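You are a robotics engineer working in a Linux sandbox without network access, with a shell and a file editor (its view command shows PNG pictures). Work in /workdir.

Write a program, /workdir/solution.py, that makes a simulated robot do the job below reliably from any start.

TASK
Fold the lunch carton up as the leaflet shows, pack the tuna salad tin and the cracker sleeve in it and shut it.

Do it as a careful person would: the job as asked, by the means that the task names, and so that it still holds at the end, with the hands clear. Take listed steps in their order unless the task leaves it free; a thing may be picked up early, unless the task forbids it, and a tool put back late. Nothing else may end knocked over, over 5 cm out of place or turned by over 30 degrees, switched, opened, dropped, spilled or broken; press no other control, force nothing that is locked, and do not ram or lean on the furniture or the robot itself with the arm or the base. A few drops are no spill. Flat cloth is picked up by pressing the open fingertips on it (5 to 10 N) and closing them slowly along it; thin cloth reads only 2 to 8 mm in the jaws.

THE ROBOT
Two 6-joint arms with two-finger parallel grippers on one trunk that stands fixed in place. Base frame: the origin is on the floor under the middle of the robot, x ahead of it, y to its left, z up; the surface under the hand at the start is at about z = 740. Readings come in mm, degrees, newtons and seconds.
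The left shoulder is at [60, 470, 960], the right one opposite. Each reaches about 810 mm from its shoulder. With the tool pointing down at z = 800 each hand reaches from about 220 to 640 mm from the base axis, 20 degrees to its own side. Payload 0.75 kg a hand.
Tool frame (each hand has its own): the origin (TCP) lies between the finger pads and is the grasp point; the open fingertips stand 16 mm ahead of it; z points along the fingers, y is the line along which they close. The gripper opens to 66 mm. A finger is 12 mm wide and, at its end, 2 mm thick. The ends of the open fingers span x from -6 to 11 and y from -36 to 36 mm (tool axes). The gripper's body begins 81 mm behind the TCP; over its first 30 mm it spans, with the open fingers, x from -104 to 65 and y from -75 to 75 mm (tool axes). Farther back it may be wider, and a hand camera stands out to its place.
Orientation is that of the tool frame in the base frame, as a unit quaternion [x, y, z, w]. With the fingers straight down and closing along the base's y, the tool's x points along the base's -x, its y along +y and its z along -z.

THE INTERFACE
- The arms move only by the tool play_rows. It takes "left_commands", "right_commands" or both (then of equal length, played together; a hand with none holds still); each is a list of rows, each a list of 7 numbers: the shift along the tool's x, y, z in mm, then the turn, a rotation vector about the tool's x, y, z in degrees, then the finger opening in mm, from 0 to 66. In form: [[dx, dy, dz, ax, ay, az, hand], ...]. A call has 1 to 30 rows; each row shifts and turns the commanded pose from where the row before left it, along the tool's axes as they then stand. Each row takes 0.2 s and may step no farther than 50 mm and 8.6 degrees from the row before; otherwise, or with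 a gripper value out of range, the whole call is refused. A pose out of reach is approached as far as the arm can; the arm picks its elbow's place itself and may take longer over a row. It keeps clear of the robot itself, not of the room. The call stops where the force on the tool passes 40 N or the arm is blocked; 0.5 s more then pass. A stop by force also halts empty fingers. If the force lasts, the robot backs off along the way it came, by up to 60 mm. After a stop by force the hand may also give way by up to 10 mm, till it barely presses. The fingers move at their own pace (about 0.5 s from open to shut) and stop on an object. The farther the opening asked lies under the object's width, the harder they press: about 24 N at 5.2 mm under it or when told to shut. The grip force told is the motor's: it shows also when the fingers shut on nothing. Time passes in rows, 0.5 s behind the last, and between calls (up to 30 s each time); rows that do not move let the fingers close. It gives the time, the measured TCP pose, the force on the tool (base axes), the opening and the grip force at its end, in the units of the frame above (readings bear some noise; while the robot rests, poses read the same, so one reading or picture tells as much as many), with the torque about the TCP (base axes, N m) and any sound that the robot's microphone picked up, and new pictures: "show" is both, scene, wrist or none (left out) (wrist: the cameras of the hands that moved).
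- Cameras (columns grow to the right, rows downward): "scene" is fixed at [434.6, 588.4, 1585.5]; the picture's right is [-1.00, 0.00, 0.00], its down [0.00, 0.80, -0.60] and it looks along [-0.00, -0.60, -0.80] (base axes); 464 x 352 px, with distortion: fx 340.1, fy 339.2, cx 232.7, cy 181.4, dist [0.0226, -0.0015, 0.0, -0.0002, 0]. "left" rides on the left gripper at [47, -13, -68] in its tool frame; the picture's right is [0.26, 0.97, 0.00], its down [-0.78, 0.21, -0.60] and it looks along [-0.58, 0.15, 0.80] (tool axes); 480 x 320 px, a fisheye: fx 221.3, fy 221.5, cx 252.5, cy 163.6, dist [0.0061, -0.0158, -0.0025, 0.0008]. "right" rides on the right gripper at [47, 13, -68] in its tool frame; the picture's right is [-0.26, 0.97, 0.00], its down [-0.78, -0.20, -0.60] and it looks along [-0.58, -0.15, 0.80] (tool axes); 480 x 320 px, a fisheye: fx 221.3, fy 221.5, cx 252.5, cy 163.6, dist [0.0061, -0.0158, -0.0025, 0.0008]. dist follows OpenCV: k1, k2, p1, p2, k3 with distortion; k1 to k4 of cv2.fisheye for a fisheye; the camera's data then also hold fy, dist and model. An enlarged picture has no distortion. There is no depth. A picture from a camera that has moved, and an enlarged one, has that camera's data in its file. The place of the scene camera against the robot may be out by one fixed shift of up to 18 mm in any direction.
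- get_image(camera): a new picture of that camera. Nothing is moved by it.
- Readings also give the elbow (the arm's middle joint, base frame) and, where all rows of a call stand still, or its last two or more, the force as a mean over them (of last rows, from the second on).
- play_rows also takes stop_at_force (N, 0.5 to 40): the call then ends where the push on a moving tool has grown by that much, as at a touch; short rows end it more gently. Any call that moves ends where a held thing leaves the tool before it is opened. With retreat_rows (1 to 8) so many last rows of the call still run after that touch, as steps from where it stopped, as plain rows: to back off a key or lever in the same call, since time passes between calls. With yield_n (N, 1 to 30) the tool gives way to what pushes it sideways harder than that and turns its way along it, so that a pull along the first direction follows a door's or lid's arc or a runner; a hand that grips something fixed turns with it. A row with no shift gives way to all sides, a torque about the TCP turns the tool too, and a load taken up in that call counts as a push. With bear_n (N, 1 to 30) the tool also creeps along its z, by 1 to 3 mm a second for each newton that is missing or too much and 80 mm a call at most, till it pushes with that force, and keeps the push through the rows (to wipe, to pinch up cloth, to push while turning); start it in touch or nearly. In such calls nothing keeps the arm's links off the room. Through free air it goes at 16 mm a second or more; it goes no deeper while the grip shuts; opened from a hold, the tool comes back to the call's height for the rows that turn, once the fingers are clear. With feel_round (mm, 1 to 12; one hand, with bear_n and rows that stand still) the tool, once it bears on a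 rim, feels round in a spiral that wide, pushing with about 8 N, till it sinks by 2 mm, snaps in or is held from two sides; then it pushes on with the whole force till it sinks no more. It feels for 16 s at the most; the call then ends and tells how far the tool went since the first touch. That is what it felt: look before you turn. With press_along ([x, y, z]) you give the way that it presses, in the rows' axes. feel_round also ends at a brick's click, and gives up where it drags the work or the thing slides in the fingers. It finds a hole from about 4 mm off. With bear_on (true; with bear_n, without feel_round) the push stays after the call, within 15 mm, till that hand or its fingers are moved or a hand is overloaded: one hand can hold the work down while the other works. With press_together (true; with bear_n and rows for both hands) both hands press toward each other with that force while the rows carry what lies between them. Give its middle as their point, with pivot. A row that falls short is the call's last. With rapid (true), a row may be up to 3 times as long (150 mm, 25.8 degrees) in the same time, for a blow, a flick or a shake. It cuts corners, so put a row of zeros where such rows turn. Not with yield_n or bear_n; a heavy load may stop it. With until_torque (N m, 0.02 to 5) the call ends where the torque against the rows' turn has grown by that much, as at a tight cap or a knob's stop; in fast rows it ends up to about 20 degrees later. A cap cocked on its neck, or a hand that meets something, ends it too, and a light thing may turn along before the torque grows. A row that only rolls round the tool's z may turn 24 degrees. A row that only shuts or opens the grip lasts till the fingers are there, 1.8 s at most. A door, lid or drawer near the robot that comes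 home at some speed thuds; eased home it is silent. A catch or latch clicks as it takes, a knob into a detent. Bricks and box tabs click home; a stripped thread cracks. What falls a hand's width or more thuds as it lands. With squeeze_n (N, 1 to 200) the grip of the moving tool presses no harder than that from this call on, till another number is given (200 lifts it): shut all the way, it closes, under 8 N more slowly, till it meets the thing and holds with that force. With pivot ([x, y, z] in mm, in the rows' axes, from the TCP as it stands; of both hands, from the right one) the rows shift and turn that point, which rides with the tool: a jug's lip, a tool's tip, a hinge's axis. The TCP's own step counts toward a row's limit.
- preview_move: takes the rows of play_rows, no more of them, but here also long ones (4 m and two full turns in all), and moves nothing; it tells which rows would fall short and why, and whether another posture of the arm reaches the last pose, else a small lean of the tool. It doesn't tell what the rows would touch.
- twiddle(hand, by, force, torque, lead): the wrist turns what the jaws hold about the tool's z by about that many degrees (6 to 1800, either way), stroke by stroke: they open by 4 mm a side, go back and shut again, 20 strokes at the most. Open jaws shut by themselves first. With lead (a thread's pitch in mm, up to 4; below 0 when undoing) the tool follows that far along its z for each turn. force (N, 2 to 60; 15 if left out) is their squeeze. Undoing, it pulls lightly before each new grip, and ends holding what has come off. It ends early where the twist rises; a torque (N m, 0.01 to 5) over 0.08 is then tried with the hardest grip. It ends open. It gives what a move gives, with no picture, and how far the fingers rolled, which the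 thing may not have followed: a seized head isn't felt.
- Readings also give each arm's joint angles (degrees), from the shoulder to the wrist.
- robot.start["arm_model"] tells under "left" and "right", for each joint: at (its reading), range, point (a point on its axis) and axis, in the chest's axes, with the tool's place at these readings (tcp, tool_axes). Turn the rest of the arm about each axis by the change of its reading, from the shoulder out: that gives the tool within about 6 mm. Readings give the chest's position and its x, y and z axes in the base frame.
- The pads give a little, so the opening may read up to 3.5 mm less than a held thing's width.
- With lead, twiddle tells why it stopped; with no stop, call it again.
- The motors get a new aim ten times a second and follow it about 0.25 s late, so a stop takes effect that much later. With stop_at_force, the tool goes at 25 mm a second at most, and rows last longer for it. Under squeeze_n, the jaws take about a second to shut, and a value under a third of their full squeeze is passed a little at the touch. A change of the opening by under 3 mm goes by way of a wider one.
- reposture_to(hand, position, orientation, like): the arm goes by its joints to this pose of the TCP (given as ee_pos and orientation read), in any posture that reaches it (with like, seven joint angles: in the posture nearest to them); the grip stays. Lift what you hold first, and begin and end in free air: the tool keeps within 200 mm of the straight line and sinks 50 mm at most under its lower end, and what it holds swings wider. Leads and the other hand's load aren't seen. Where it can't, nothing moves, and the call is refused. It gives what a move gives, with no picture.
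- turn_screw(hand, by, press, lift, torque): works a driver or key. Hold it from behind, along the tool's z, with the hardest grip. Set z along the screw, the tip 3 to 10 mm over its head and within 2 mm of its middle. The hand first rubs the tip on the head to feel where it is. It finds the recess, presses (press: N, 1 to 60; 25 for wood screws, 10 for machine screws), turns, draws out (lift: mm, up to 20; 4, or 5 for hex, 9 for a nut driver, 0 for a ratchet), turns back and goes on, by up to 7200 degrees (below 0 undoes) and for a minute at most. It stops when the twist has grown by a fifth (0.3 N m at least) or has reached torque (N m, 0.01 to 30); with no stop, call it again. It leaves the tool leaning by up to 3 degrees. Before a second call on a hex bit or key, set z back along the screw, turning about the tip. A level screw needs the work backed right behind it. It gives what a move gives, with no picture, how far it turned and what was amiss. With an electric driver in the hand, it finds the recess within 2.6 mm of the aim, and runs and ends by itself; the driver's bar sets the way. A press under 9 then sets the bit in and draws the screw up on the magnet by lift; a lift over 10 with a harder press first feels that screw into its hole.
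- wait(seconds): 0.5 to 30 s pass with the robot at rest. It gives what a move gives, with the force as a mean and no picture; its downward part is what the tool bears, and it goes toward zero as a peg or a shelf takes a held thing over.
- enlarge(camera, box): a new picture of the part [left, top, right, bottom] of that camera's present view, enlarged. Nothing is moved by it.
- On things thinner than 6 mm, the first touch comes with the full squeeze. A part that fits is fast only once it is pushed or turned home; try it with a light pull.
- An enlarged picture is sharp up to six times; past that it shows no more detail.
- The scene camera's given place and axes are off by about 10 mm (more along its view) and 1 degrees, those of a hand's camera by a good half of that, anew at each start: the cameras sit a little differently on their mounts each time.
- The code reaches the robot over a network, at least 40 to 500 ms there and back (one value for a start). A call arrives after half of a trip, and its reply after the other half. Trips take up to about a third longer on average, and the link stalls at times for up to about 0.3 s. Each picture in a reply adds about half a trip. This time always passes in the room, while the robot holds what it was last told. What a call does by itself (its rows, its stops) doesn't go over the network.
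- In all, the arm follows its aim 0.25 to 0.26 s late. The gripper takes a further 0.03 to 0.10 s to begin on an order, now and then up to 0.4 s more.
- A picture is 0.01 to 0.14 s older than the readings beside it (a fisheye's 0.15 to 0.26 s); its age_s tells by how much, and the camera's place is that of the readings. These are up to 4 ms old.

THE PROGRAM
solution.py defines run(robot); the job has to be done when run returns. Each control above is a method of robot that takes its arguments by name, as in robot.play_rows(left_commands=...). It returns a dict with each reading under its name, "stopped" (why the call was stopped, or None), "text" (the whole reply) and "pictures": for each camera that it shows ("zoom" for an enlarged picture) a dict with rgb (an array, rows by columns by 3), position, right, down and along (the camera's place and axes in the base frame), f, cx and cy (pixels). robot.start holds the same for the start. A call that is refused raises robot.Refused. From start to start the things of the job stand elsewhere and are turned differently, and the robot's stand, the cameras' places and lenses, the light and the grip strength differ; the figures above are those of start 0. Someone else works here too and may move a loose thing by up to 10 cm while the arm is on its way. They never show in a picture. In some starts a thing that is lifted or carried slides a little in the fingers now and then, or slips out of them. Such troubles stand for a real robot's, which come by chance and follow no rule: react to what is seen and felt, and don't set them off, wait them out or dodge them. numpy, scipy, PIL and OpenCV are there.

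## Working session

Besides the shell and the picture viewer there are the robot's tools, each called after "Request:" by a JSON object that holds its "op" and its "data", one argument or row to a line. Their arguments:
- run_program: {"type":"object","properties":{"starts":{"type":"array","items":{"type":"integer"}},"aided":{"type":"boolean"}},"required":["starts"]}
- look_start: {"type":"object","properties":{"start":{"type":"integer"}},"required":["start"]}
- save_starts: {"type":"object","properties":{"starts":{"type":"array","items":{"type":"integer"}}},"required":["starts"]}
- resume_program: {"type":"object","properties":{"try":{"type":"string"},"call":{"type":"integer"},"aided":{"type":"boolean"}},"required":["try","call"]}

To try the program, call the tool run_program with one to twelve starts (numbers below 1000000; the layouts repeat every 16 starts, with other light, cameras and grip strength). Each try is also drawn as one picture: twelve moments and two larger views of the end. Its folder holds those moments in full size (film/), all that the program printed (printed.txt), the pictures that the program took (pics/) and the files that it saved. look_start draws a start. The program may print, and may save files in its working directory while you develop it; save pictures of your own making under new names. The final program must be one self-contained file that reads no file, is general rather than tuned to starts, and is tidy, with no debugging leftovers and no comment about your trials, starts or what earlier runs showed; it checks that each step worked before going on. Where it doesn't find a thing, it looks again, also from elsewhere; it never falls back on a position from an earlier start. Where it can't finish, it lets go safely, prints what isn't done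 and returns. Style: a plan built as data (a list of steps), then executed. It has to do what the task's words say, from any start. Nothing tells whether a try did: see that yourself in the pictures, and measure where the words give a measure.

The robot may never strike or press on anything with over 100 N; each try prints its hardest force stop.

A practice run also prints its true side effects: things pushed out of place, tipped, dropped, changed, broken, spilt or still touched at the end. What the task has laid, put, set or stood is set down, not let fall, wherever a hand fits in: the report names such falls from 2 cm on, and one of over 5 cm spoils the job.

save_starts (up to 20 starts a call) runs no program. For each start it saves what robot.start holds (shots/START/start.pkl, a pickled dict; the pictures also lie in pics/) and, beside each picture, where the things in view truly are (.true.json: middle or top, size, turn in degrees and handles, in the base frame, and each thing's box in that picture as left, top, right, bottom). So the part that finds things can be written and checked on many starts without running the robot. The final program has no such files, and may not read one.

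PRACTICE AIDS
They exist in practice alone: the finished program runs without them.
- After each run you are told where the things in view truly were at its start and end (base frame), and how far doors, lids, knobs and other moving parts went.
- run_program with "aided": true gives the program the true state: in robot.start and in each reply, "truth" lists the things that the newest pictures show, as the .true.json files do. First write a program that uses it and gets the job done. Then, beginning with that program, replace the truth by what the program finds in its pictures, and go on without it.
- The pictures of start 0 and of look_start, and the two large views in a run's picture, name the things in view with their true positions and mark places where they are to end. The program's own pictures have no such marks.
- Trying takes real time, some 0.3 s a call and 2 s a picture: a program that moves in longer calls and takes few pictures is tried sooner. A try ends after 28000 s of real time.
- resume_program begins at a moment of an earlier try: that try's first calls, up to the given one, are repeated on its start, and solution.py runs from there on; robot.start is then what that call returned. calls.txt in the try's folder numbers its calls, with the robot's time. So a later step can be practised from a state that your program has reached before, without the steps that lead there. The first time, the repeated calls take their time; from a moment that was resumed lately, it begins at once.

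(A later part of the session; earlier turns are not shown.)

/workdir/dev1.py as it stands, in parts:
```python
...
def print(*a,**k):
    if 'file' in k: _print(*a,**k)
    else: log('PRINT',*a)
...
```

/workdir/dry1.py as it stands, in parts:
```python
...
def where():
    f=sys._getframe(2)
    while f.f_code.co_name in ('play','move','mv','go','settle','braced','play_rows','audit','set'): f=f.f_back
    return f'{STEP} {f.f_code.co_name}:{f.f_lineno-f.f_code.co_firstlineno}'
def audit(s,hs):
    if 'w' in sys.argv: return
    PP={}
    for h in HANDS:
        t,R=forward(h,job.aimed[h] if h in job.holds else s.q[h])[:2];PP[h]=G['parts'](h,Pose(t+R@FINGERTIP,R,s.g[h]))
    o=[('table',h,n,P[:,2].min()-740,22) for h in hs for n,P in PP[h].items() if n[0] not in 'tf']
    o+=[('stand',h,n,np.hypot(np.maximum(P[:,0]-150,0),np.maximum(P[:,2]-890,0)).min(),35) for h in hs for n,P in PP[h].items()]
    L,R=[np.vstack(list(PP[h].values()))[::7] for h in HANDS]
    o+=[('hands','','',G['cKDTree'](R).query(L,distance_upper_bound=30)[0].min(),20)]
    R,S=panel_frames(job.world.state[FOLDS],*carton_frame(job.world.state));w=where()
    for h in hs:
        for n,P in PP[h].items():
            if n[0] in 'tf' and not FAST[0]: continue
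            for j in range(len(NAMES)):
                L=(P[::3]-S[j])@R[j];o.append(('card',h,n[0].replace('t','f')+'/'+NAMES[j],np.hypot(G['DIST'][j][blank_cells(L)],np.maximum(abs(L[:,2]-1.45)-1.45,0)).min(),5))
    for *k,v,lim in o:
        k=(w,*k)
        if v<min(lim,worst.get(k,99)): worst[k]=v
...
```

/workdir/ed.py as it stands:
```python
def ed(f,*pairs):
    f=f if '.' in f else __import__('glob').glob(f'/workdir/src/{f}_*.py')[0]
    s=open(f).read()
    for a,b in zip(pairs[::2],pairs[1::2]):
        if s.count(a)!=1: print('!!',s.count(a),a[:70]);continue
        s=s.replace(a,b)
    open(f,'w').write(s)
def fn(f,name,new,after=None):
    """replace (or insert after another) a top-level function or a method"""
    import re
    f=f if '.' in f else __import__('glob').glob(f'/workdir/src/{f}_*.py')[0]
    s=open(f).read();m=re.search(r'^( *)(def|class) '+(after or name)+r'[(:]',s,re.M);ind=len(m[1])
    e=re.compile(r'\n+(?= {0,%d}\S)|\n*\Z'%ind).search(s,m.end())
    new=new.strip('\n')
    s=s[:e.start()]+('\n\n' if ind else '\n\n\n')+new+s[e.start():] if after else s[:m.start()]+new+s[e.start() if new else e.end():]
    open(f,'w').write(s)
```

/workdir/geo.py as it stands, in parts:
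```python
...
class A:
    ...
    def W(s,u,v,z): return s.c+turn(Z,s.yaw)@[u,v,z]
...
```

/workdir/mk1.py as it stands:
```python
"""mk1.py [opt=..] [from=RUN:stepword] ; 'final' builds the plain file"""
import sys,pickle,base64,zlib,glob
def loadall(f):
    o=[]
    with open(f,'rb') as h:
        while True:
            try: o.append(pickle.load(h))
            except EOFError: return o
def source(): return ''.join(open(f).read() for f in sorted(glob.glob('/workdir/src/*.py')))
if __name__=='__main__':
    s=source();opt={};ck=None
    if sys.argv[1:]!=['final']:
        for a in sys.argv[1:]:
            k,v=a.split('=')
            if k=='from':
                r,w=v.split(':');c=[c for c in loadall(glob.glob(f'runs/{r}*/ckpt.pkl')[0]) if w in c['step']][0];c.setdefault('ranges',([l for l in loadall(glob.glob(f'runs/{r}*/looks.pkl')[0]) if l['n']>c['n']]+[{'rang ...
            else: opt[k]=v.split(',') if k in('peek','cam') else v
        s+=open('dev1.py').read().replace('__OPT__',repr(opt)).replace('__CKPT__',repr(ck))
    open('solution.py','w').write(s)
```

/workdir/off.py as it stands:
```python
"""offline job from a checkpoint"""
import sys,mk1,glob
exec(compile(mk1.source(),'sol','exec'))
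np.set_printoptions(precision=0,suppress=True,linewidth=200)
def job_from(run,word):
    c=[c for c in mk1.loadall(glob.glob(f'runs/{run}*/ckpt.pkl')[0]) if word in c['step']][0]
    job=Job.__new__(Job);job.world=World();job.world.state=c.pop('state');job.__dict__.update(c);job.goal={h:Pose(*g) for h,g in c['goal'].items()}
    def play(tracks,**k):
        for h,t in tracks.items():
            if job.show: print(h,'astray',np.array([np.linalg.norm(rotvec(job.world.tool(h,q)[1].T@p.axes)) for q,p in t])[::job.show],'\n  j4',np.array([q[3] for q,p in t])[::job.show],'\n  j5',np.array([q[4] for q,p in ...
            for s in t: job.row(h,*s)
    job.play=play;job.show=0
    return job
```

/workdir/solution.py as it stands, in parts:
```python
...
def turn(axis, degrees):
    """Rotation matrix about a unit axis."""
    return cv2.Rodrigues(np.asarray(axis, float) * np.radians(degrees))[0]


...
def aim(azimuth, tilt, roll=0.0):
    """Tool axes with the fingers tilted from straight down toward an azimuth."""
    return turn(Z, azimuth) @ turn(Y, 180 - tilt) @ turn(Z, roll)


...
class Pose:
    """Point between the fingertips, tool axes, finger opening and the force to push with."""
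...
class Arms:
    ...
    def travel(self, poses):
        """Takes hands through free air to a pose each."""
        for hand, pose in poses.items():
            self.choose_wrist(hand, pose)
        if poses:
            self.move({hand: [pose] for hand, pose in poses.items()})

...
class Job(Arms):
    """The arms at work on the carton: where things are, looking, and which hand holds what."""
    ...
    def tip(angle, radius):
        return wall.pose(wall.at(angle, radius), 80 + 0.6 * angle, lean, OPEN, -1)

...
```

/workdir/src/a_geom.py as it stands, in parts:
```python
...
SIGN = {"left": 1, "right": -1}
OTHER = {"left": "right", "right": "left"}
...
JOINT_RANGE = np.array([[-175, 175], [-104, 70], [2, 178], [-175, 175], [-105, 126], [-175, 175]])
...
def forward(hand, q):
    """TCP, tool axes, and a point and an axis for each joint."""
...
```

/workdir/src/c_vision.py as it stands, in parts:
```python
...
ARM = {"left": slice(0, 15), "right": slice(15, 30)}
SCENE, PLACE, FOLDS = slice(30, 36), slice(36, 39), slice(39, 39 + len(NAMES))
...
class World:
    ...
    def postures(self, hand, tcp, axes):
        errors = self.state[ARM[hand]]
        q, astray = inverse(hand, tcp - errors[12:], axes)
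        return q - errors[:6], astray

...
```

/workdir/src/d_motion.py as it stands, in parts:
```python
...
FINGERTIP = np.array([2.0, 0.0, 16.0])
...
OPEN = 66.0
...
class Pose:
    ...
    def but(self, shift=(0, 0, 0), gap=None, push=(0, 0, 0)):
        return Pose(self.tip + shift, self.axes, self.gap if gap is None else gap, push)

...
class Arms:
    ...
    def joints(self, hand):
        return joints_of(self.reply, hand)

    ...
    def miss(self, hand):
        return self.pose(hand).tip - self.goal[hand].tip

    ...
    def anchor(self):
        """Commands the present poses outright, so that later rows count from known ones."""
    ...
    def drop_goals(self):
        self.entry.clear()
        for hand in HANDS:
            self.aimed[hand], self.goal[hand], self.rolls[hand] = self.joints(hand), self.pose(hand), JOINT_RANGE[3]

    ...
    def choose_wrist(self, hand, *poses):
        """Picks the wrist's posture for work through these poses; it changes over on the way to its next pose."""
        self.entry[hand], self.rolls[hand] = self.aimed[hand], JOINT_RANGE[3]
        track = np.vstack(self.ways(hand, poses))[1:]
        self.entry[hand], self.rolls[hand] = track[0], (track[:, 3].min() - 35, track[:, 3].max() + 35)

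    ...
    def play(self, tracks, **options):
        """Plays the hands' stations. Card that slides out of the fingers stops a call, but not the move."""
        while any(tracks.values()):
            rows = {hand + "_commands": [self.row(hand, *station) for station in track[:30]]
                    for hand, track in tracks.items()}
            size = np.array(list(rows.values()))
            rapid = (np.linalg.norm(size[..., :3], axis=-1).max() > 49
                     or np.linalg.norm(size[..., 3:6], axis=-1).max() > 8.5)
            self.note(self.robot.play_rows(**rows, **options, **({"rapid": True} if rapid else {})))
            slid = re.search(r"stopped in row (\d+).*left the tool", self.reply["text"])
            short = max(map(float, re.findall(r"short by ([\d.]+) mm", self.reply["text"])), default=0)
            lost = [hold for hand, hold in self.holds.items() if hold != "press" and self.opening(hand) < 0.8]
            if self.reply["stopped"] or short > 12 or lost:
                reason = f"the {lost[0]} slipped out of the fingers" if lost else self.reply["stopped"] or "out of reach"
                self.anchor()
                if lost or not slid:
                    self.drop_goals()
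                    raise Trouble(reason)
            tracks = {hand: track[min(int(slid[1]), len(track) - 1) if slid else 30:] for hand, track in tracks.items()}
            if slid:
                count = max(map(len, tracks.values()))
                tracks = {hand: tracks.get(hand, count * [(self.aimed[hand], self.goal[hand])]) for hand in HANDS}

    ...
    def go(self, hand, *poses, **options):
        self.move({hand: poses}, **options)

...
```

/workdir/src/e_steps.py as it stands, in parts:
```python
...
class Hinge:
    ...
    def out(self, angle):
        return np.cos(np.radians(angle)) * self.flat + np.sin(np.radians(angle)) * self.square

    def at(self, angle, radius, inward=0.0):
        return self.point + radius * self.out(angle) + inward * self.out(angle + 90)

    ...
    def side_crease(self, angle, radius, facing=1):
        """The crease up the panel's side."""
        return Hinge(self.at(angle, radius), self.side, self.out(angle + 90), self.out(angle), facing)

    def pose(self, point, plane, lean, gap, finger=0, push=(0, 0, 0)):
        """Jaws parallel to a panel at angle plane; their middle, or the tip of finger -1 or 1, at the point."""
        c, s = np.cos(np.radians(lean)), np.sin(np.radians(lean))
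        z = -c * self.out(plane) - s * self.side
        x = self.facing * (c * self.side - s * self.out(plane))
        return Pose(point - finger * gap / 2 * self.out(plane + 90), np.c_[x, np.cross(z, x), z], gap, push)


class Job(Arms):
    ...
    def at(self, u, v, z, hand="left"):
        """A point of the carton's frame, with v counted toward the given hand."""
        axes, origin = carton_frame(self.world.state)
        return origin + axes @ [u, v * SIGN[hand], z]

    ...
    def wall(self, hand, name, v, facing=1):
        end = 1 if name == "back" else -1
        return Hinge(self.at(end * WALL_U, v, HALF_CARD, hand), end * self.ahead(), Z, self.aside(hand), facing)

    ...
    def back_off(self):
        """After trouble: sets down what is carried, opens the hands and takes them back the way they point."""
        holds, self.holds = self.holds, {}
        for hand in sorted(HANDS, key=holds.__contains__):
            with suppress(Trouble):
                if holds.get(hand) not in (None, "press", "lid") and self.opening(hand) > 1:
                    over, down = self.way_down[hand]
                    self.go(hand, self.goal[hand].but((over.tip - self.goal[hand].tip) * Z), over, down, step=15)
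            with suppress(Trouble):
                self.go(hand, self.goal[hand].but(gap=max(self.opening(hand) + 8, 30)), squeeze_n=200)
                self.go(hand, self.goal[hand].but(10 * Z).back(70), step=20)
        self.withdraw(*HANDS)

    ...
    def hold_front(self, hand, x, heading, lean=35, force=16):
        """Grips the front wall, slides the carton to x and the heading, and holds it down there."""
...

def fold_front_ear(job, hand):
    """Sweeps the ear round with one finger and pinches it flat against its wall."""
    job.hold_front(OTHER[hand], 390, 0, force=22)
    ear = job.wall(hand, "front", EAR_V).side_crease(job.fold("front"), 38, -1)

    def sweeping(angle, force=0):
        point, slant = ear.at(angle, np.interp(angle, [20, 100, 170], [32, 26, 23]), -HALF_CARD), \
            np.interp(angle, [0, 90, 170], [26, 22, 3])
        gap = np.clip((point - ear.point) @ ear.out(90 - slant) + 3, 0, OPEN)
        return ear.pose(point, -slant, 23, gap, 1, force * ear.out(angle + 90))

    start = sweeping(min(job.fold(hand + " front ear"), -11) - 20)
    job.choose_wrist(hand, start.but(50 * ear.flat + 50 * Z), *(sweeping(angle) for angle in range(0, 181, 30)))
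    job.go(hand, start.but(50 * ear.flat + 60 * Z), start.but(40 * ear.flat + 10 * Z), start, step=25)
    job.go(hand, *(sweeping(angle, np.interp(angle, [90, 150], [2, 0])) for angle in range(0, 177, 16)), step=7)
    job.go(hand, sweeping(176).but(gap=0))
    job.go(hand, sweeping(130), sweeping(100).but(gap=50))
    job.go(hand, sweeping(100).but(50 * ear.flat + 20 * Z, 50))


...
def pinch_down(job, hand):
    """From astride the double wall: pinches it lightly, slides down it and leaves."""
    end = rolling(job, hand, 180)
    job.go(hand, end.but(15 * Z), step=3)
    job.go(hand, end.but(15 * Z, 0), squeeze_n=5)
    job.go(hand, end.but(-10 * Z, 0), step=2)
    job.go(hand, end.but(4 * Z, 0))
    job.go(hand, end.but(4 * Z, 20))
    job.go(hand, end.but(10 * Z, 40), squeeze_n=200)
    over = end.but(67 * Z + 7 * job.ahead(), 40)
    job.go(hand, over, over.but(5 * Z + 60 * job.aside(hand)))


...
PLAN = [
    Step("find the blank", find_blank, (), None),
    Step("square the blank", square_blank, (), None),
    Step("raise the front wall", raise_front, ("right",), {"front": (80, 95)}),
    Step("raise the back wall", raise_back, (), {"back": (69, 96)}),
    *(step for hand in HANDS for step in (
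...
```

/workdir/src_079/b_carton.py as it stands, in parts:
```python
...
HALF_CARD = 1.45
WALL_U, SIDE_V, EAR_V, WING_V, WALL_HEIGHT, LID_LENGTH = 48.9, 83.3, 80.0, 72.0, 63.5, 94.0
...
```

```bash
cd /workdir && sed -n 50,100p dry1.py; cat > t21.py <<'E'
from off import *
job=job_from('082_start5','left front');hand='left'
for place,F,e in (((388.8,9.5,.8),87,-14),((387,13,2.1),90,-14),((405,13,0),90,-14),((400,13,-6),90,-14)):
    job.world.state[PLACE]=place
    ear = job.wall(hand, "front", EAR_V).side_crease(F, 38, -1)
    p=ear.pose(ear.at(e-20,32,-HALF_CARD),-26,23,0,1)
    for pp in (p.but(45*ear.flat+30*Z),p):
        q,a=job.world.postures(hand,pp.tip-pp.axes@FINGERTIP,pp.axes);q=q[np.argsort(a+abs(q[:,3])/1000)[0]]
        t,R,P,A=forward(hand,q);print(q,t,P[1:].tolist().__repr__()[:0],*P[1:],'housing',t+R@[-112,0,-130],'cam',t+R@[65,0,-90])
print(job.world.state[ARM['left']][:6])
E
python3 t21.py
```

```text
            if not any(job.goal[h].push.any() for h in hs): audit(s,hs)
        for h in hs: s.q[h]=job.aimed[h]
        audit(s,hs);return s.r()
_m=Arms.move;FAST=[0]
def mv(s,paths,step=35,**k):
    FAST[0]=step>=25
    for h,ps in paths.items():
        if np.linalg.norm(ps[-1].tip-s.goal[h].tip)<5 or h in s.holds or s.goal[h].push.any(): FAST[0]=0
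    FREE[:]=s.entry
    return _m(s,paths,step,**k)
FREE=[];_p=Arms.play
def play(s,tracks,**k):
    for h,t in tracks.items():
        Q=np.array([s.aimed[h]]+[q for q,p in t]);e=max(np.linalg.norm(rotvec(forward(h,q)[1].T@p.axes)) for q,p in (t[-1:] if h in FREE else t))
        m=np.minimum(Q[1:]-JOINT_RANGE[:,0],JOINT_RANGE[:,1]-Q[1:]).min(0)-[0,0,12,5,0,5]
        if e>4 or np.ptp(Q[:,3])>(140 if h in FREE else 60) or m.min()<7: print('WRIST',where(),h[0],'err %.0f'%e,'j%d:%.0f'%(m.argmin(),m.min()),' '.join('%.0f/%.0f/%.0f'%tuple(q[3:]) for q in Q[[0,len(Q)//2,-1]]))
    return _p(s,tracks,**k)
Arms.play=play
Arms.move=mv
REST={'front':88,'back':85,'front ear':95,'back ear':69,'wing':95,'tuck':49}
def look(s,ex=None,hands=0):
    for n,a in (ex or {}).items():
        a=np.mean(a)
        k=n.replace('left ','').replace('right ','');s.world.state[FOLDS][NAMES.index(n)]=REST.get(k,90 if a>70 else a) if a>35 and 'shut' not in STEP else a
        if k=='inner':
            for e in('front','back'): s.world.state[FOLDS][NAMES.index(n.replace('inner',e+' ear'))]=90
Job.look=look;Job.view=lambda s,h:namedtuple('V','camera')(h)
def sv(s): s.travel({hand: Pose((330, 480 * SIGN[hand], 900), aim(0, 0), OPEN) for hand in HANDS});return Job.view(s,'scene')
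Job.scene_view=sv;World.calibrate=lambda s,v:v
def loc(s,*a): x=s.state.copy();x[PLACE]=c0[:3];return x,0,1
World.locate=loc
def sight_item(job,item,hand,height,middle,reach): return np.array([*middle[:2],0]) if height>741 else np.array([433,max(342,c0[3]*2+300) if c0[3]>0 else 250,-69] if item.blue else [360,c0[3]-280,-81.])
fit_box=lambda *a:(a[-1],1);camera_of=lambda *a:0
STEP='';f=Fake();job=Job(f);job.world.state[PLACE]=c0[:3]
for i,step in enumerate(PLAN):
    STEP=f'{i}'+''.join(w*(w in step.name) for w in('pack','latch','shut'))
    try: carry_out(job,step)
    except Trouble as e: print('TROUBLE',step.name,e);job.back_off();look(job,step.creases)
print('ok',f.t)
o={}
for k,v in worst.items(): o.setdefault(k[0],[]).append(f'{k[1]} {k[2][:1]} {k[3]} {v:.0f}')
for k,v in o.items(): print('CLOSE',k,'|',', '.join(v).replace('card ',''))
[-43.  30. 148.  28. -67.   4.] [280. 153. 815.]  [ 60. 470. 960.] [ 209.  333. 1189.] [216. 327. 890.] [216. 327. 890.] [216. 327. 890.] housing [244. 224. 967.] cam [248. 256. 789.]
[-50.  38. 140.  20. -66.   4.] [279. 108. 785.]  [ 60. 470. 960.] [ 208.  291. 1159.] [215. 282. 859.] [215. 282. 859.] [215. 282. 859.] housing [243. 179. 937.] cam [247. 211. 759.]
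[-43.  29. 149.  27. -64.   1.] [278. 155. 817.]  [ 60. 470. 960.] [ 203.  336. 1195.] [213. 327. 895.] [213. 327. 895.] [213. 327. 895.] housing [248. 224. 971.] cam [242. 257. 792.]
[-51.  37. 140.  19. -64.   1.] [279. 111. 787.]  [ 60. 470. 960.] [ 204.  294. 1165.] [213. 282. 865.] [213. 282. 865.] [213. 282. 865.] housing [248. 179. 941.] cam [243. 213. 762.]
[-37.  29. 145.  36. -62.  -1.] [303. 158. 816.]  [ 60. 470. 960.] [ 218.  351. 1193.] [243. 332. 895.] [243. 332. 895.] [243. 332. 895.] housing [274. 228. 970.] cam [270. 262. 792.]
[-45.  37. 137.  28. -62.  -1.] [299. 113. 786.]  [ 60. 470. 960.] [ 221.  308. 1164.] [242. 287. 865.] [242. 287. 865.] [242. 287. 865.] housing [272. 183. 940.] cam [268. 217. 762.]
[-30.  30. 141.  51. -60.  -5.] [313. 167. 815.]  [ 60. 470. 960.] [ 233.  369. 1191.] [274. 345. 895.] [274. 345. 895.] [274. 345. 895.] housing [293. 238. 970.] cam [293. 273. 792.]
[-39.  37. 135.  41. -61.  -3.] [307. 122. 785.]  [ 60. 470. 960.] [ 238.  325. 1162.] [268. 301. 865.] [268. 301. 865.] [268. 301. 865.] housing [287. 194. 940.] cam [286. 228. 762.]
[ 2. -0. -0. -6.  0. -2.]
```

```bash
cd /workdir && for r in 082_start2 082_start12 079_start9; do echo $r; grep -E "fold_front_ear:1[1-5]" runs/$r/moves.txt | cut -c1-125 | sed 's/fold_front_ear//'; done; sed -n '/^def fold_front_ear/,/^def fold_back/p' src_079/e_steps.py | sed -n 3,16p;  sed -n '/fold the left front/,/fold the right back/p' runs/082_start12/log.txt | cut -c1-140
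```

```text
082_start2
190 :13 l at [-70.8 107.7  38.4] miss [-2.6  1.2 -0.4] F [-1.6  2.5  2.9] g 0.0 
191 :14 l at [-43.7  62.2  38.1] miss [ 5.8  5.2 -1.3] F [-1.2  3.6  3.6] g 5.9 
192 :15 l at [-44.   62.2  38.1] miss [ 5.6  5.2 -1.4] F [-2.2  4.3  2.5] g 4.2 
229 :13 r at [ -71.6 -105.6   36.6] miss [-1.3 -0.4 -1.9] F [-1.8 -2.6  3.7] g 0.0 
230 :14 r at [-34.8 -72.3  32.5] miss [ 15.1 -15.2  -6.9] F [ -3.3 -13.6   6.5] g 5.9 
231 :15 r at [-35.7 -72.   31.8] miss [ 14.3 -14.9  -7.6] F [ -3.5 -14.1   4.6] g 0.0 
260 :13 r at [ -69.7 -106.5   36.5] miss [-1.8  0.2 -2.3] F [-1.9 -2.7  3.5] g 0.0 
264 :14 r at [-46.7 -61.5  34.5] miss [ 2.8 -4.5 -4.9] F [-3.1 -2.7  0.3] g 5.5 
265 :15 r at [-46.5 -61.6  34.7] miss [ 3.  -4.6 -4.8] F [-1.  -3.7  0.5] g 4.2 
082_start12
195 :13 l at [-67.3 106.3  38.6] miss [ 0.4  0.5 -0.9] F [-2.2  2.2  3.9] g 0.0 
199 :14 l at [-41.4  61.9  37.7] miss [ 6.8  4.9 -1.8] F [-1.7  4.3  3.1] g 5.2 
200 :15 l at [-41.4  61.7  37.6] miss [ 6.9  4.7 -1.8] F [-1.7  4.9  4.4] g 3.9 
234 :13 r at [ -72.8 -104.3   37.3] miss [-0.8  0.4 -0.7] F [-0.5 -3.1  3.6] g 0.0 
235 :14 r at [-32.3 -75.7  33.6] miss [ 18.5 -18.7  -5.8] F [ -5.3 -18.    8. ] g 5.7 
236 :15 r at [-32.7 -75.5  32.8] miss [ 18.1 -18.4  -6.6] F [ -4.5 -16.5   5.1] g 0.0 
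267 :13 r at [ -70.3 -107.9   38. ] miss [-1.6 -1.2 -0.3] F [-1.3 -2.4  3.4] g 0.0 
271 :14 r at [-47.1 -60.7  37.5] miss [ 3.3 -3.6 -1.9] F [-3.6 -5.1  4.9] g 5.2 
272 :15 r at [-47.1 -60.4  37.4] miss [ 3.3 -3.4 -2. ] F [-4.4 -5.6  3.7] g 5.5 
079_start9
209 :13 l at [-66.6 101.8  37.8] miss [-1.3  0.8 -1.2] F [-1.2  2.3  4.2] g 0.0 
210 :14 l at [-43.   62.   38.8] miss [ 6.3  5.  -0.6] F [-1.5  4.4  3.5] g 5.3 
211 :15 l at [-43.3  62.   38.8] miss [ 6.   4.9 -0.6] F [-2.2  3.9  5. ] g 3.9 
247 :13 r at [ -65.  -101.1   36.7] miss [ 1.8 -0.1 -1.6] F [-0.3 -3.4  4.8] g 0.0 
248 :14 r at [-44.4 -59.8  37.5] miss [ 6.4 -2.8 -2. ] F [-2.8 -4.   2.4] g 4.5 
249 :15 r at [-44.4 -59.7  37.4] miss [ 6.4 -2.7 -2. ] F [-3.1 -5.8  3.2] g 4.3 
    job.hold_front(OTHER[hand], 390, 0)
    ear = job.wall(hand, "front", EAR_V).side_crease(job.fold("front"), 38, -1)

    def sweeping(angle, force=0):
        point, slant = ear.at(angle, np.interp(angle, [100, 170], [26, 23]), -HALF_CARD), \
            np.interp(angle, [0, 90, 170], [26, 22, 3])
        gap = np.clip((point - ear.point) @ ear.out(90 - slant) + 3, 0, OPEN)
        return ear.pose(point, -slant, 23, gap, 1, force * ear.out(angle + 90))

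    start = sweeping(-33)
    job.choose_wrist(hand, start.but(50 * ear.flat + 50 * Z), *(sweeping(angle) for angle in range(0, 181, 30)))
    job.go(hand, start.but(50 * ear.flat + 60 * Z), start.but(40 * ear.flat + 10 * Z), start, step=25)
    job.go(hand, *(sweeping(angle, np.interp(angle, [90, 150], [2, 0])) for angle in range(0, 177, 16)), step=7)
    job.go(hand, sweeping(176).but(gap=0))
STEP fold the left front ear in 182 409.4
  LOOK 194 [386.1  21.4   2.1] err [ 0.3  0.2 -0.3] ag 0.67 tilt 0 F=90 B=81 
   TEXT 196 fold_front_ear:14 ['stopped in row 17 (left hand): the held thing left the tool; the comma']
  LOOK 207 [390.1  16.8  -1. ] err [0.2 0.3 0.3] ag 0.57 tilt 0 F=90(88) B=80 lfe=102 
STEP fold the left back ear in 207 454.9
  LOOK 216 [390.1  16.8  -1. ] err [ 0.2 -0.3  0.1] ag 0.55 tilt 0 F=89 B=77 lbe=72 
STEP fold the right front ear in 216 477.8
  LOOK 224 [389.4  17.8  -1.2] err [ 0.5 -0.6 -0.1] ag 0.64 tilt 0 F=86(nan) B=77(nan) 
  LOOK 233 [390.1  18.7  -0.8] err [ 0.3  0.6 -0.1] ag 0.63 tilt 0 F=86 B=76 
  LOOK 243 [398.4  30.1   4.2] err [ 0.6 -0.1  0. ] ag 0.68 tilt 0 F=87 B=76 rfe=63(59) 
PRINT Trying to fold the right front ear in: the right front ear crease stands at 63 degrees
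  LOOK 254 [394.7  24.8   1.6] err [-0.1 -0.2  0. ] ag 0.61 tilt 0 F=85(nan) B=76(nan) rfe=65(59) 
  LOOK 266 [394.9  21.    1. ] err [ 1.  -0.2 -0.1] ag 0.65 tilt 0 F=87 B=76 
   TEXT 268 fold_front_ear:14 ['stopped in row 18 (right hand): the held thing left the tool; the comm']
  LOOK 279 [397.9  21.7   1.9] err [1.  0.1 0.1] ag 0.64 tilt 0 F=85 B=75 rfe=104 
STEP fold the right back ear in 279 595.4
```

```bash
cd /workdir && python3 - <<'E'
from ed import *
ed('e','''        point, slant = ear.at(angle, np.interp(angle, [20, 100, 170], [32, 26, 23]), -HALF_CARD), \\
            np.interp(angle, [0, 90, 170], [26, 22, 3])
        gap = np.clip((point - ear.point) @ ear.out(90 - slant) + 3, 0, OPEN)
''','''        point = ear.at(angle, np.interp(angle, [20, 100, 170], [32, 26, 23]), -HALF_CARD)
        slant, clear = np.interp(angle, [0, 90, 170], [26, 22, 3]), np.interp(angle, [0, 40, 130, 176], [3, 11, 9, 4])
        gap = np.clip((point - ear.point) @ ear.out(90 - slant) + clear, 0, OPEN)
''','''pinches it flat against its wall."""
    job.hold_front(OTHER[hand], 390, 0, force=22)''','''pinches it flat against its wall."""
    job.hold_front(OTHER[hand], 396, -5 * SIGN[hand], force=22)''',
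'''    job.go(hand, end.but(4 * Z, 20))
''','''    job.go(hand, end.but(4 * Z, 15))
    job.go(hand, end.but(4 * Z, 21))
''',
'''        holds, self.holds = self.holds, {}
''','''        holds, self.holds = self.holds, {}
        self.anchor()
        self.drop_goals()
''')
ed('d','''            lost = [hold for hand''','''            if short and max(np.linalg.norm(self.miss(hand)) for hand in tracks) > 20:
                short = np.inf
            lost = [hold for hand''',
'''        self.entry[hand], self.rolls[hand] = self.aimed[hand], JOINT_RANGE[3]
''','''        if abs(self.joints(hand) - self.aimed[hand]).max() > 45:
            self.aimed[hand] = self.joints(hand)
        self.entry[hand], self.rolls[hand] = self.aimed[hand], JOINT_RANGE[3]
''')
s=open('dry1.py').read()
s=s.replace("        if e>4 or","        W=np.array([forward(h,q)[2][3] for q in Q[1:]]);d=np.hypot(W[:,0]-150,np.maximum(W[:,2]-890,0)).min()\n        if d<95 or Q[1:,2].max()>142: print('BODY',where(),h[0],round(d),round(Q[1:,2].max()))\n        if e>4 or")
open('dry1.py','w').write(s)
E
python3 dry1.py 345,-27,-28,0 w | cut -c1-150; python3 dry1.py 360,80,30,40 w | grep -vE "^WRIST [01] " | cut -c1-150
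```

```text
BODY 0 travel:5 r 134 146
BODY 0 travel:5 r 142 144
WRIST 0 travel:5 r err 0 j3:24 -153/-70/24 -76/-6/-31 0/58/-85
WRIST 3 raise_back:15 r err 0 j1:33 -105/-48/49 -76/-40/8 -43/-46/-36
WRIST 3 raise_back:17 r err 0 j1:32 -43/-46/-36 -76/-40/8 -105/-48/49
WRIST 3 raise_back:20 l err 5 j1:19 -97/34/33 -106/7/19 -10/29/-70
WRIST 3 raise_back:24 l err 6 j1:34 -10/28/-71 -27/13/-60 -87/24/13
BODY 4 fold_front_ear:13 l 112 144
WRIST 5 fold_back_ear:14 l err 1 j1:21 -58/59/114 -101/29/131 -123/18/138
BODY 6 fold_front_ear:13 r 112 144
WRIST 7 fold_back_ear:14 r err 1 j1:21 58/59/-114 101/29/-131 123/18/-138
BODY 8 raise_side:12 r 137 146
WRIST 8 raise_side:17 r err 2 j3:30 141/53/-84 102/15/-39 41/12/23
WRIST 8 raise_side:18 r err 2 j3:30 41/12/23 99/15/-37 140/48/-83
BODY 8 raise_side:19 r 132 146
BODY 8 travel:5 r 145 143
BODY 9 roll_side:26 r 139 144
WRIST 9 grip:3 l err 0 j1:33 -13/69/64 63/-3/76 132/-68/86
WRIST 9 travel:5 l err 0 j1:41 131/-63/91 56/6/77 -13/69/64
BODY 11 raise_side:12 l 137 146
WRIST 11 raise_side:17 l err 2 j3:30 -141/53/84 -102/15/39 -41/12/-23
WRIST 11 raise_side:18 l err 2 j3:30 -41/12/-23 -99/15/37 -140/48/83
BODY 11 raise_side:19 l 132 146
BODY 11 travel:5 l 145 143
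BODY 12 roll_side:26 l 139 144
WRIST 17 fold_wing:8 r err 3 j1:28 -120/-46/-96 -72/4/-101 -43/71/-77
WRIST 18 fold_wing:8 l err 2 j1:35 -61/48/-78 -106/-4/-82 -135/-66/-106
BODY 19 fold_tuck:11 l 88 118
BODY 19 fold_tuck:12 l 88 118
ok 877.8000000000347
BODY 0 travel:5 l 135 152
BODY 0 travel:5 l 145 149
BODY 0 travel:5 l 126 146
BODY 0 travel:5 l 129 146
WRIST 2 scoop_front:22 r err 0 j1:22 -42/-21/14 -86/-30/65 -106/-55/100
WRIST 3 raise_back:15 r err 0 j1:30 -106/-46/55 -74/-36/10 -40/-42/-34
WRIST 3 raise_back:17 r err 0 j1:29 -40/-42/-34 -79/-37/17 -106/-46/55
WRIST 3 raise_back:20 l err 4 j1:22 -97/37/36 -118/12/33 -15/25/-62
WRIST 3 raise_back:24 l err 4 j1:38 -15/24/-63 -38/12/-47 -89/27/18
BODY 4 fold_front_ear:13 l 112 149
WRIST 5 fold_back_ear:14 l err 1 j1:23 -58/61/119 -94/35/134 -122/22/141
WRIST 7 fold_back_ear:14 r err 1 j1:18 58/58/-109 99/25/-125 118/14/-130
BODY 8 raise_side:12 r 138 144
WRIST 8 raise_side:17 r err 2 j3:26 146/48/-84 95/13/-29 25/15/42
WRIST 8 raise_side:18 r err 2 j3:25 25/15/42 87/12/-21 145/44/-82
WRIST 9 grip:3 l err 0 j4:36 -14/67/69 62/-4/81 131/-69/91
WRIST 9 travel:5 l err 0 j1:44 130/-64/96 55/5/82 -14/67/69
BODY 11 raise_side:12 l 138 147
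BODY 11 raise_side:15 l 140 143
WRIST 11 raise_side:17 l err 1 j2:32 -135/56/86 -108/19/49 -58/12/-2
WRIST 11 raise_side:18 l err 2 j2:32 -58/12/-2 -104/18/45 -135/52/84
BODY 11 raise_side:19 l 134 148
BODY 11 travel:5 l 149 145
BODY 12 roll_side:26 l 139 147
WRIST 12 roll_side:37 l err 4 j1:29 39/-35/82 15/6/106 21/53/106
WRIST 17 fold_wing:8 r err 3 j1:28 -120/-46/-96 -72/4/-101 -43/71/-77
WRIST 18 fold_wing:8 l err 2 j1:35 -61/48/-78 -106/-4/-82 -135/-66/-106
BODY 19 fold_tuck:11 l 88 118
BODY 19 fold_tuck:12 l 88 118
ok 872.400000000034
```

```bash
cd /workdir && python3 mk1.py final && cat >> solution.py <<'E'

def run(robot):
    job=Job(robot);hand='left';np.set_printoptions(precision=0,suppress=True)
    job.world.state[PLACE]=400,13,0
    ear = job.wall(hand, "front", EAR_V).side_crease(88, 38, -1)
    for name,ax in (('ear',ear.pose(ear.point,-26,23,0,1).axes),('flat',ear.pose(ear.point,0,23,0,1).axes),('flatflip',ear.pose(ear.point,0,23,0,1).axes@turn(Z,180)),('down',aim(0,0)),('fwd',aim(0,60,180))):
      for wr in ((300,330,895),(300,400,895),(300,400,1000),(300,200,860),(300,50,860)):
        p=Pose(np.array(wr)+200*ax[:,2],ax,0)
        if p.tip[2]<780: continue
        try: job.travel({hand:p.but(40*Z)})
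        except Trouble as e: continue
        t,R=job.command[hand];rows=[[*(np.array([0,0,-40])@R),0,0,0,0]]+25*[[*(np.array([-8,0,0])@R),0,0,0,0]]
        tx=robot.preview_move(left_commands=[[float(x) for x in r] for r in rows])['text'];m=re.search(r'row (\d+): ([^;)]*)',tx)
        if not m: print(name,wr,tx[:90]);continue
        p=p.but([-8*(int(m[1])-1),0,0]);q,a=job.world.postures(hand,p.tip-ax@FINGERTIP,ax);q=q[np.argmin(a+abs(q[:,3]-job.aimed[hand][3])/100)]
        print(name,wr,'x',300-8*(int(m[1])-1),q,m[2][:40])
E
```

```text
(no output)
```

Request:
{"op": "run_program", "data": {
  "starts": [5],
  "aided": true
}}

```text
start 5: the program ran to its end; ended at 49 s after 40 calls; force stops 0; side effects: none; picture: runs/087_start5/film.png
truly, at the start (base frame, mm): lunch carton middle [360.0, -26.0, 741.0], turned -74.0 degrees; tuna salad tin middle [408.0, 353.0, 749.0], turned -119.0 degrees; lunch carton inside top [364.0, -25.0, 743.0], turned -74.0 degrees; cracker sleeve middle [294.0, -309.0, 749.0], turned -97.0 degrees; lunch carton right wall top middle [402.0, -170.0, 741.0], turned to -0.0 degrees (shut 90.0, open 0.0); lunch carton right inner wall middle [412.0, -202.0, 741.0], turned to -0.0 degrees (shut 90.0, open 0.0); lunch carton right outer wall middle [393.0, -136.0, 741.0], turned to -0.0 degrees (shut 90.0, open 0.0); lunch carton right front ear middle [313.0, -145.0, 741.0], turned to -0.0 degrees (shut 90.0, open 0.0); lunch carton left back ear middle [408.0, 94.0, 741.0], turned to 0.0 degrees (shut 90.0, open 0.0); lunch carton left inner wall middle [309.0, 151.0, 741.0], turned to -0.0 degrees (shut 90.0, open 0.0); lunch carton left lid wing middle [487.0, 110.0, 741.0], turned to 0.0 degrees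 (shut 90.0, open 0.0); lunch carton right back ear middle [465.0, -101.0, 741.0], turned to 0.0 degrees (shut 90.0, open 0.0); lunch carton left wall top middle [319.0, 118.0, 741.0], turned to -0.0 degrees (shut 90.0, open 0.0); lunch carton left outer wall middle [328.0, 85.0, 741.0], turned to -0.0 degrees (shut 90.0, open 0.0); lunch carton front wall middle [284.0, -48.0, 741.0], turned to 0.0 degrees (shut 90.0, open 0.0); lunch carton back wall middle [438.0, -3.0, 741.0], turned to -0.0 degrees (shut 90.0, open 0.0)
truly, at the end (base frame, mm): lunch carton middle [360.0, -26.0, 741.0], turned -74.0 degrees; tuna salad tin middle [408.0, 353.0, 749.0], turned -119.0 degrees; lunch carton inside top [364.0, -25.0, 743.0], turned -74.0 degrees; cracker sleeve middle [294.0, -309.0, 749.0], turned -97.0 degrees; lunch carton right wall top middle [402.0, -170.0, 741.0], turned to -0.0 degrees (shut 90.0, open 0.0); lunch carton right inner wall middle [412.0, -202.0, 741.0], turned to -0.0 degrees (shut 90.0, open 0.0); lunch carton right outer wall middle [393.0, -136.0, 741.0], turned to -0.0 degrees (shut 90.0, open 0.0); lunch carton right front ear middle [313.0, -145.0, 741.0], turned to -0.0 degrees (shut 90.0, open 0.0); lunch carton right back ear middle [465.0, -101.0, 741.0], turned to 0.0 degrees (shut 90.0, open 0.0); lunch carton front wall middle [284.0, -48.0, 741.0], turned to 0.0 degrees (shut 90.0, open 0.0); lunch carton back wall middle [438.0, -3.0, 741.0], turned to -0.0 degrees (shut 90.0, open 0.0); lunch carton right lid wing middle [540.0, -72.0, 741.0], turned to 0.0 degrees (shut 90.0, open 0.0); lunch carton lid middle [514.0, 19.0, 741.0], turned to -0.0 degrees (shut 90.0, open 0.0); lunch carton left front ear middle [256.0,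 49.0, 741.0], turned to -0.0 degrees (shut 90.0, open 0.0); lunch carton left outer wall middle [328.0, 85.0, 741.0], turned to -0.0 degrees (shut 90.0, open 0.0); lunch carton left inner wall middle [309.0, 151.0, 741.0], turned to -0.0 degrees (shut 90.0, open 0.0)
truly, parts that move: lunch carton right wall top turns from 90 (shut) to 0 (open) degrees: -0 at the start, -0 to -0 on the way, -0 at the end; lunch carton right inner wall turns from 90 (shut) to 0 (open) degrees: -0 at the start, -0 to -0 on the way, -0 at the end; lunch carton right outer wall turns from 90 (shut) to 0 (open) degrees: -0 at the start, -0 to -0 on the way, -0 at the end; lunch carton right front ear turns from 90 (shut) to 0 (open) degrees: -0 at the start, -0 to -0 on the way, -0 at the end; lunch carton left back ear turns from 90 (shut) to 0 (open) degrees: 0 at the start, 0 to 0 on the way, 0 at the end; lunch carton left inner wall turns from 90 (shut) to 0 (open) degrees: -0 at the start, -0 to -0 on the way, -0 at the end; lunch carton left lid wing turns from 90 (shut) to 0 (open) degrees: 0 at the start, 0 to 0 on the way, 0 at the end; lunch carton right back ear turns from 90 (shut) to 0 (open) degrees: 0 at the start, 0 to 0 on the way, 0 at the end
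ear (300, 330, 895) x 156 [-55.  27. 159.   8. -74.   3.] the arm would meet the robot's body
ear (300, 400, 895) x 180 [-27.  29. 165.  34. -79.  10.] the arm would meet the robot's body
ear (300, 400, 1000) every row is in reach
ear (300, 200, 860) x 204 [-62.  38. 130.   2. -56.   1.] the arm would meet the robot's body
ear (300, 50, 860) x 204 [-71.  48.  98. -13. -34.  10.] the arm would meet the robot's body
flat (300, 330, 895) x 188 [-45.  26. 155.  44. -68.   3.] the arm would meet the robot's body
flat (300, 400, 895) x 196 [-23.  27. 161.  64. -70.  10.] the arm would meet the robot's body
flat (300, 400, 1000) x 108 [-50. -32. 175.  61. -42. -33.] the arm would meet the robot's body
flat (300, 200, 860) x 244 [-54.  39. 126.  40. -55.  -9.] the arm would meet the robot's body
flat (300, 50, 860) x 244 [-66.  50.  94.  39. -35. -22.] the arm would meet the robot's body
flatflip (300, 330, 895) x 244 [ -34.   28.  147. -123.   64.   -3.] the arm would meet the robot's body
flatflip (300, 400, 895) x 236 [ -17.   27.  154. -109.   67.    4.] the arm would meet the robot's body
flatflip (300, 400, 1000) x 132 [ -37.  -25.  172. -111.   51.  -31.] the arm would meet the robot's body
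flatflip (300, 200, 860) x 244 [ -54.   39.  126. -140.   55.   -8.] the arm would meet the robot's body
flatflip (300, 50, 860) x 244 [ -66.   50.   94. -141.   36.  -21.] the arm would meet the robot's body
down (300, 400, 1000) x 180 [-30. -16. 162.   0.  34. -30.] the arm would meet the robot's body
fwd (300, 330, 895) x 164 [-57.  27. 157. 125.  62.  -4.] the arm would meet the robot's body
fwd (300, 400, 895) x 172 [-36.  30. 166. 148.  73. -10.] the arm would meet the robot's body
fwd (300, 400, 1000) x 148 [-44. -22. 170. 114.  41.  34.] the arm would meet the robot's body
```

```bash
cd /workdir && cat runs/087*/printed.txt | cut -c1-140 | head -30
```

```text
ear (300, 330, 895) x 156 [-55.  27. 159.   8. -74.   3.] the arm would meet the robot's body
ear (300, 400, 895) x 180 [-27.  29. 165.  34. -79.  10.] the arm would meet the robot's body
ear (300, 400, 1000) every row is in reach
ear (300, 200, 860) x 204 [-62.  38. 130.   2. -56.   1.] the arm would meet the robot's body
ear (300, 50, 860) x 204 [-71.  48.  98. -13. -34.  10.] the arm would meet the robot's body
flat (300, 330, 895) x 188 [-45.  26. 155.  44. -68.   3.] the arm would meet the robot's body
flat (300, 400, 895) x 196 [-23.  27. 161.  64. -70.  10.] the arm would meet the robot's body
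flat (300, 400, 1000) x 108 [-50. -32. 175.  61. -42. -33.] the arm would meet the robot's body
flat (300, 200, 860) x 244 [-54.  39. 126.  40. -55.  -9.] the arm would meet the robot's body
flat (300, 50, 860) x 244 [-66.  50.  94.  39. -35. -22.] the arm would meet the robot's body
flatflip (300, 330, 895) x 244 [ -34.   28.  147. -123.   64.   -3.] the arm would meet the robot's body
flatflip (300, 400, 895) x 236 [ -17.   27.  154. -109.   67.    4.] the arm would meet the robot's body
flatflip (300, 400, 1000) x 132 [ -37.  -25.  172. -111.   51.  -31.] the arm would meet the robot's body
flatflip (300, 200, 860) x 244 [ -54.   39.  126. -140.   55.   -8.] the arm would meet the robot's body
flatflip (300, 50, 860) x 244 [ -66.   50.   94. -141.   36.  -21.] the arm would meet the robot's body
down (300, 400, 1000) x 180 [-30. -16. 162.   0.  34. -30.] the arm would meet the robot's body
fwd (300, 330, 895) x 164 [-57.  27. 157. 125.  62.  -4.] the arm would meet the robot's body
fwd (300, 400, 895) x 172 [-36.  30. 166. 148.  73. -10.] the arm would meet the robot's body
fwd (300, 400, 1000) x 148 [-44. -22. 170. 114.  41.  34.] the arm would meet the robot's body
```

```bash
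cd /workdir && grep -n "JOINT_RANGE =" -A2 src/a_geom.py; cat > t21.py <<'E'
from off import *
job=job_from('082_start5','left front');hand='left';print(job.aimed[hand],job.joints(hand))
job.world.state[PLACE]=(388.8,9.5,.8)
ear = job.wall(hand, "front", EAR_V).side_crease(87, 38, -1)
def sweeping(angle, force=0):
    point = ear.at(angle, np.interp(angle, [20, 100, 170], [32, 26, 23]), -HALF_CARD)
    slant = np.interp(angle, [0, 90, 170], [26, 22, 3])
    return ear.pose(point, -slant, 23, 0, 1, force * ear.out(angle + 90))
start=sweeping(-34)
job.choose_wrist(hand, start.but(50 * ear.flat + 50 * Z), *(sweeping(angle) for angle in range(0, 181, 30)));job.show=1
job.go(hand, start.but(50 * ear.flat + 60 * Z), start.but(40 * ear.flat + 10 * Z), start, step=25);print(job.aimed[hand])
for l in mk1.loadall('runs/082_start5/looks.pkl'):
    if l['n']>190: print(l['n'],[v[2] for v in l['views'] if v[0]=='left'])
for r in ('082_start5','082_start2','082_start12','080_start5'):
    s=mk1.loadall(f'runs/{r}/ckpt.pkl')[2]['state'];np.set_printoptions(precision=1);print(r,s[ARM['left']],'\n     ',s[ARM['right']])
E
python3 t21.py
```

```text
46:JOINT_RANGE = np.array([[-175, 175], [-104, 70], [2, 178], [-175, 175], [-105, 126], [-175, 175]])
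47-
48-
[-53.   8. 104.  -0.  55.  24.] [-53.   8. 103.  -0.  56.  24.]
left astray [ 2.  4.  6.  8.  9. 10. 11. 11. 12. 11. 11. 10.  8.  7.  5.  3.  0.  0.  0.  0.  0.  0.] 
  j4 [ 1.  3.  5.  7.  9. 10. 12. 14. 16. 17. 19. 21. 23. 24. 26. 28. 30. 28. 27. 26. 23. 20.] 
  j5 [ 49.  42.  35.  28.  21.  14.   7.   1.  -6. -13. -20. -27. -34. -40. -47. -54. -61. -64. -67. -70. -68. -66.]
[-50.  38. 140.  20. -66.   4.]
196 [array([-53.,   8., 103.,  -0.,  56.,  24.])]
208 [array([-53.,   8., 103.,  -0.,  56.,  24.])]
222 [array([-44.,  14.,  95.,  -5.,  62.,  52.])]
234 [array([-44.,  14.,  95.,  -5.,  62.,  52.])]
244 [array([-44.,  -0., 135., 100.,  -5., -51.])]
255 [array([-39.,  -2., 140.,  73.,  -8., -21.])]
267 [array([-39.,  -2., 140.,  73.,  -8., -21.])]
277 [array([ -72.,   -8.,  120., -134.,  -60.,  175.])]
082_start5 [ 1.9 -0.2 -0.  -5.7  0.2 -1.9 -9.3 -2.   8.4 -0.1  0.1 -0.   2.1  3.7 -0.4] 
      [-1.  -0.3  0.1  3.7 -1.4 -2.7  0.5  3.3  6.7 -0.3 -0.4 -0.1 -1.  -3.4 -1.1]
082_start2 [ -0.7  -0.1   0.    1.3  -1.7   1.9   5.3  -1.6 -10.   -0.4   0.2   0.1  -2.9   0.7  -1.2] 
      [-0.3 -0.  -0.   0.6  1.4 -2.6  8.   0.8  4.6  0.   0.2 -0.1  3.6  0.3 -0.2]
082_start12 [ 0.1  0.1 -0.2  0.5 -1.3 -1.8 -0.2  1.5  3.2  0.5  0.6 -0.1  1.3 -0.1 -0.9] 
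      [-0.5  0.2 -0.4  1.8 -1.9  3.1 12.4  0.4 -7.7  0.6  0.6  0.1  0.5  0.9 -1. ]
080_start5 [ 1.9 -0.2 -0.  -5.7  0.2 -1.9 -9.3 -2.   8.5 -0.1  0.1 -0.   2.1  3.8 -0.5] 
      [-1.  -0.3  0.1  3.7 -1.4 -2.7  0.5  3.2  6.6 -0.3 -0.4 -0.1 -1.  -3.5 -1.2]
```

```bash
cd /workdir; sed -i "s/if d<95 or Q\[1:,2\].max()>142/if d<80 or Q[1:,2].max()>155/; s/np.hypot(np.maximum(P\[:,0\]-150,0),np.maximum(P\[:,2\]-890,0)).min(),35)/np.linalg.norm(np.maximum(abs(P)-[150,200,890],0),axis=1).min(),50)/" dry1.py; for c in 345,-27,-28,0 330,80,30,40; do python3 dry1.py $c > /tmp/d.txt & wait; grep -oE "^CLOSE [^|]*|stand [^,]*" /tmp/d.txt | grep -B1 stand | grep -v '^--' | tr '\n' ' '; echo; done
```

```text
CLOSE 1 square_blank:18  stand r rail 23 CLOSE 3 raise_back:15  stand r hous 47 CLOSE 15pack pack_item:23  stand l hous 39 CLOSE 15pack travel:5  stand l hous 42 CLOSE 16pack pack_item:23  stand r hous 46 
CLOSE 1 square_blank:18  stand l rail 15 CLOSE 3 raise_back:15  stand r hous 47 CLOSE 15pack pack_item:23  stand l hous 39 CLOSE 15pack travel:5  stand l hous 42 CLOSE 16pack pack_item:23  stand r hous 46 
```

```bash
cd /workdir && python3 - <<'E'
s=open('dry1.py').read()
s=s.replace("    L,R=[np.vstack","    if 'square' in where() and min(x[3] for x in o if x[0]=='stand')<45: print(where(),[(h,s.q[h],forward(h,s.q[h])[0]) for h in hs][:1],job.world.state[PLACE])\n    L,R=[np.vstack").replace("enumerate(PLAN)","enumerate(PLAN[:2])")
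open('/tmp/dry2.py','w').write(s)
E
PYTHONPATH=. python3 /tmp/dry2.py 330,80,30,40 | grep "^1 sq" | head -5; python3 - <<'E'
import json,glob
for s in range(16):
    f=glob.glob(f'/workdir/shots/{s}/pics/*scene*.true.json')
    T={t['name']:t for t in (lambda d:d if isinstance(d,list) else d.get('things',d))(json.load(open(f[0])))}
    print(s,[(T[k]['centre'][:2],round((T[k]['yaw']+180)%180-90)) for k in('lunch carton',) if k in T],end='; ')
E
```

```text
0 [([382.0, -1.0], -2)]; 1 [([364.0, 51.0], 7)]; 2 [([345.0, -27.0], -28)]; 3 [([340.0, 69.0], 22)]; 4 [([354.0, -33.0], 37)]; 5 [([360.0, -26.0], 16)]; 6 [([334.0, 72.0], 19)]; 7 [([328.0, 26.0], 5)]; 8 [([327.0, 14.0], 17)]; 9 [([368.0, 89.0], -34)]; 10 [([356.0, 26.0], 26)]; 11 [([387.0, 8.0], 29)]; 12 [([332.0, 22.0], 1)]; 13 [([369.0, 86.0], -24)]; 14 [([362.0, -36.0], -22)]; 15 [([332.0, 60.0], 22)]; Traceback (most recent call last):
  File "/tmp/dry2.py", line 3, in <module>
    exec(compile(mk1.source(),'sol','exec'))
    ~~~~^^^^^^^^^^^^^^^^^^^^^^^^^^^^^^^^^^^^
  File "sol", line 5, in <module>
    G={};exec(open('geo.py').read().replace("src/d_motion.py","d_motion_old.py"),G);worst={};c0=eval(sys.argv[1])
    ^^^^^^^^^^
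ModuleNotFoundError: No module named 'cv2'
```

```bash
cd /workdir && cp /tmp/dry2.py dry2.py; for c in 330,80,30,40 332,60,22,30 354,-33,37,10 345,-27,-28,0; do python3 dry2.py $c | grep "^1 sq" | head -2; done
```

```text
1 square_blank:18 [('left', array([-61.6,  -5.3, 136.7,  25.9,  27.1,  -8.1]), array([254.7, 193.4, 886.6]))] [330.  80.  30.]
1 square_blank:18 [('left', array([-60.7,  -3.7, 139.4,  32.9,  21. , -11.7]), array([258.7, 195.1, 873.3]))] [330.  80.  30.]
1 square_blank:18 [('left', array([-60.1,  -1.3, 133.6,  27.9,  25.7,  -3. ]), array([272.6, 181.2, 881.9]))] [332.  60.  22.]
1 square_blank:18 [('left', array([-59.3,  -0. , 135.9,  33.9,  20.4,  -6.9]), array([275.7, 182.8, 870. ]))] [332.  60.  22.]
1 square_blank:18 [('left', array([-70.2,  12.5, 112.5,  29.9,  35.5, -28.3]), array([265.1,  71.8, 892.4]))] [354. -33.  37.]
1 square_blank:18 [('left', array([-70.3,  13. , 115.6,  35.9,  30.3, -31.5]), array([265.4,  72.1, 880.3]))] [354. -33.  37.]
1 square_blank:18 [('left', array([-38.7,  30.8,  81.7, -25.9,  63.8,  84. ]), array([402.7,  95.6, 889.1]))] [345. -27. -28.]
1 square_blank:18 [('left', array([-38.1,  31.5,  83.8, -28.8,  60.7,  85.2]), array([403. ,  94. , 876.8]))] [345. -27. -28.]
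```

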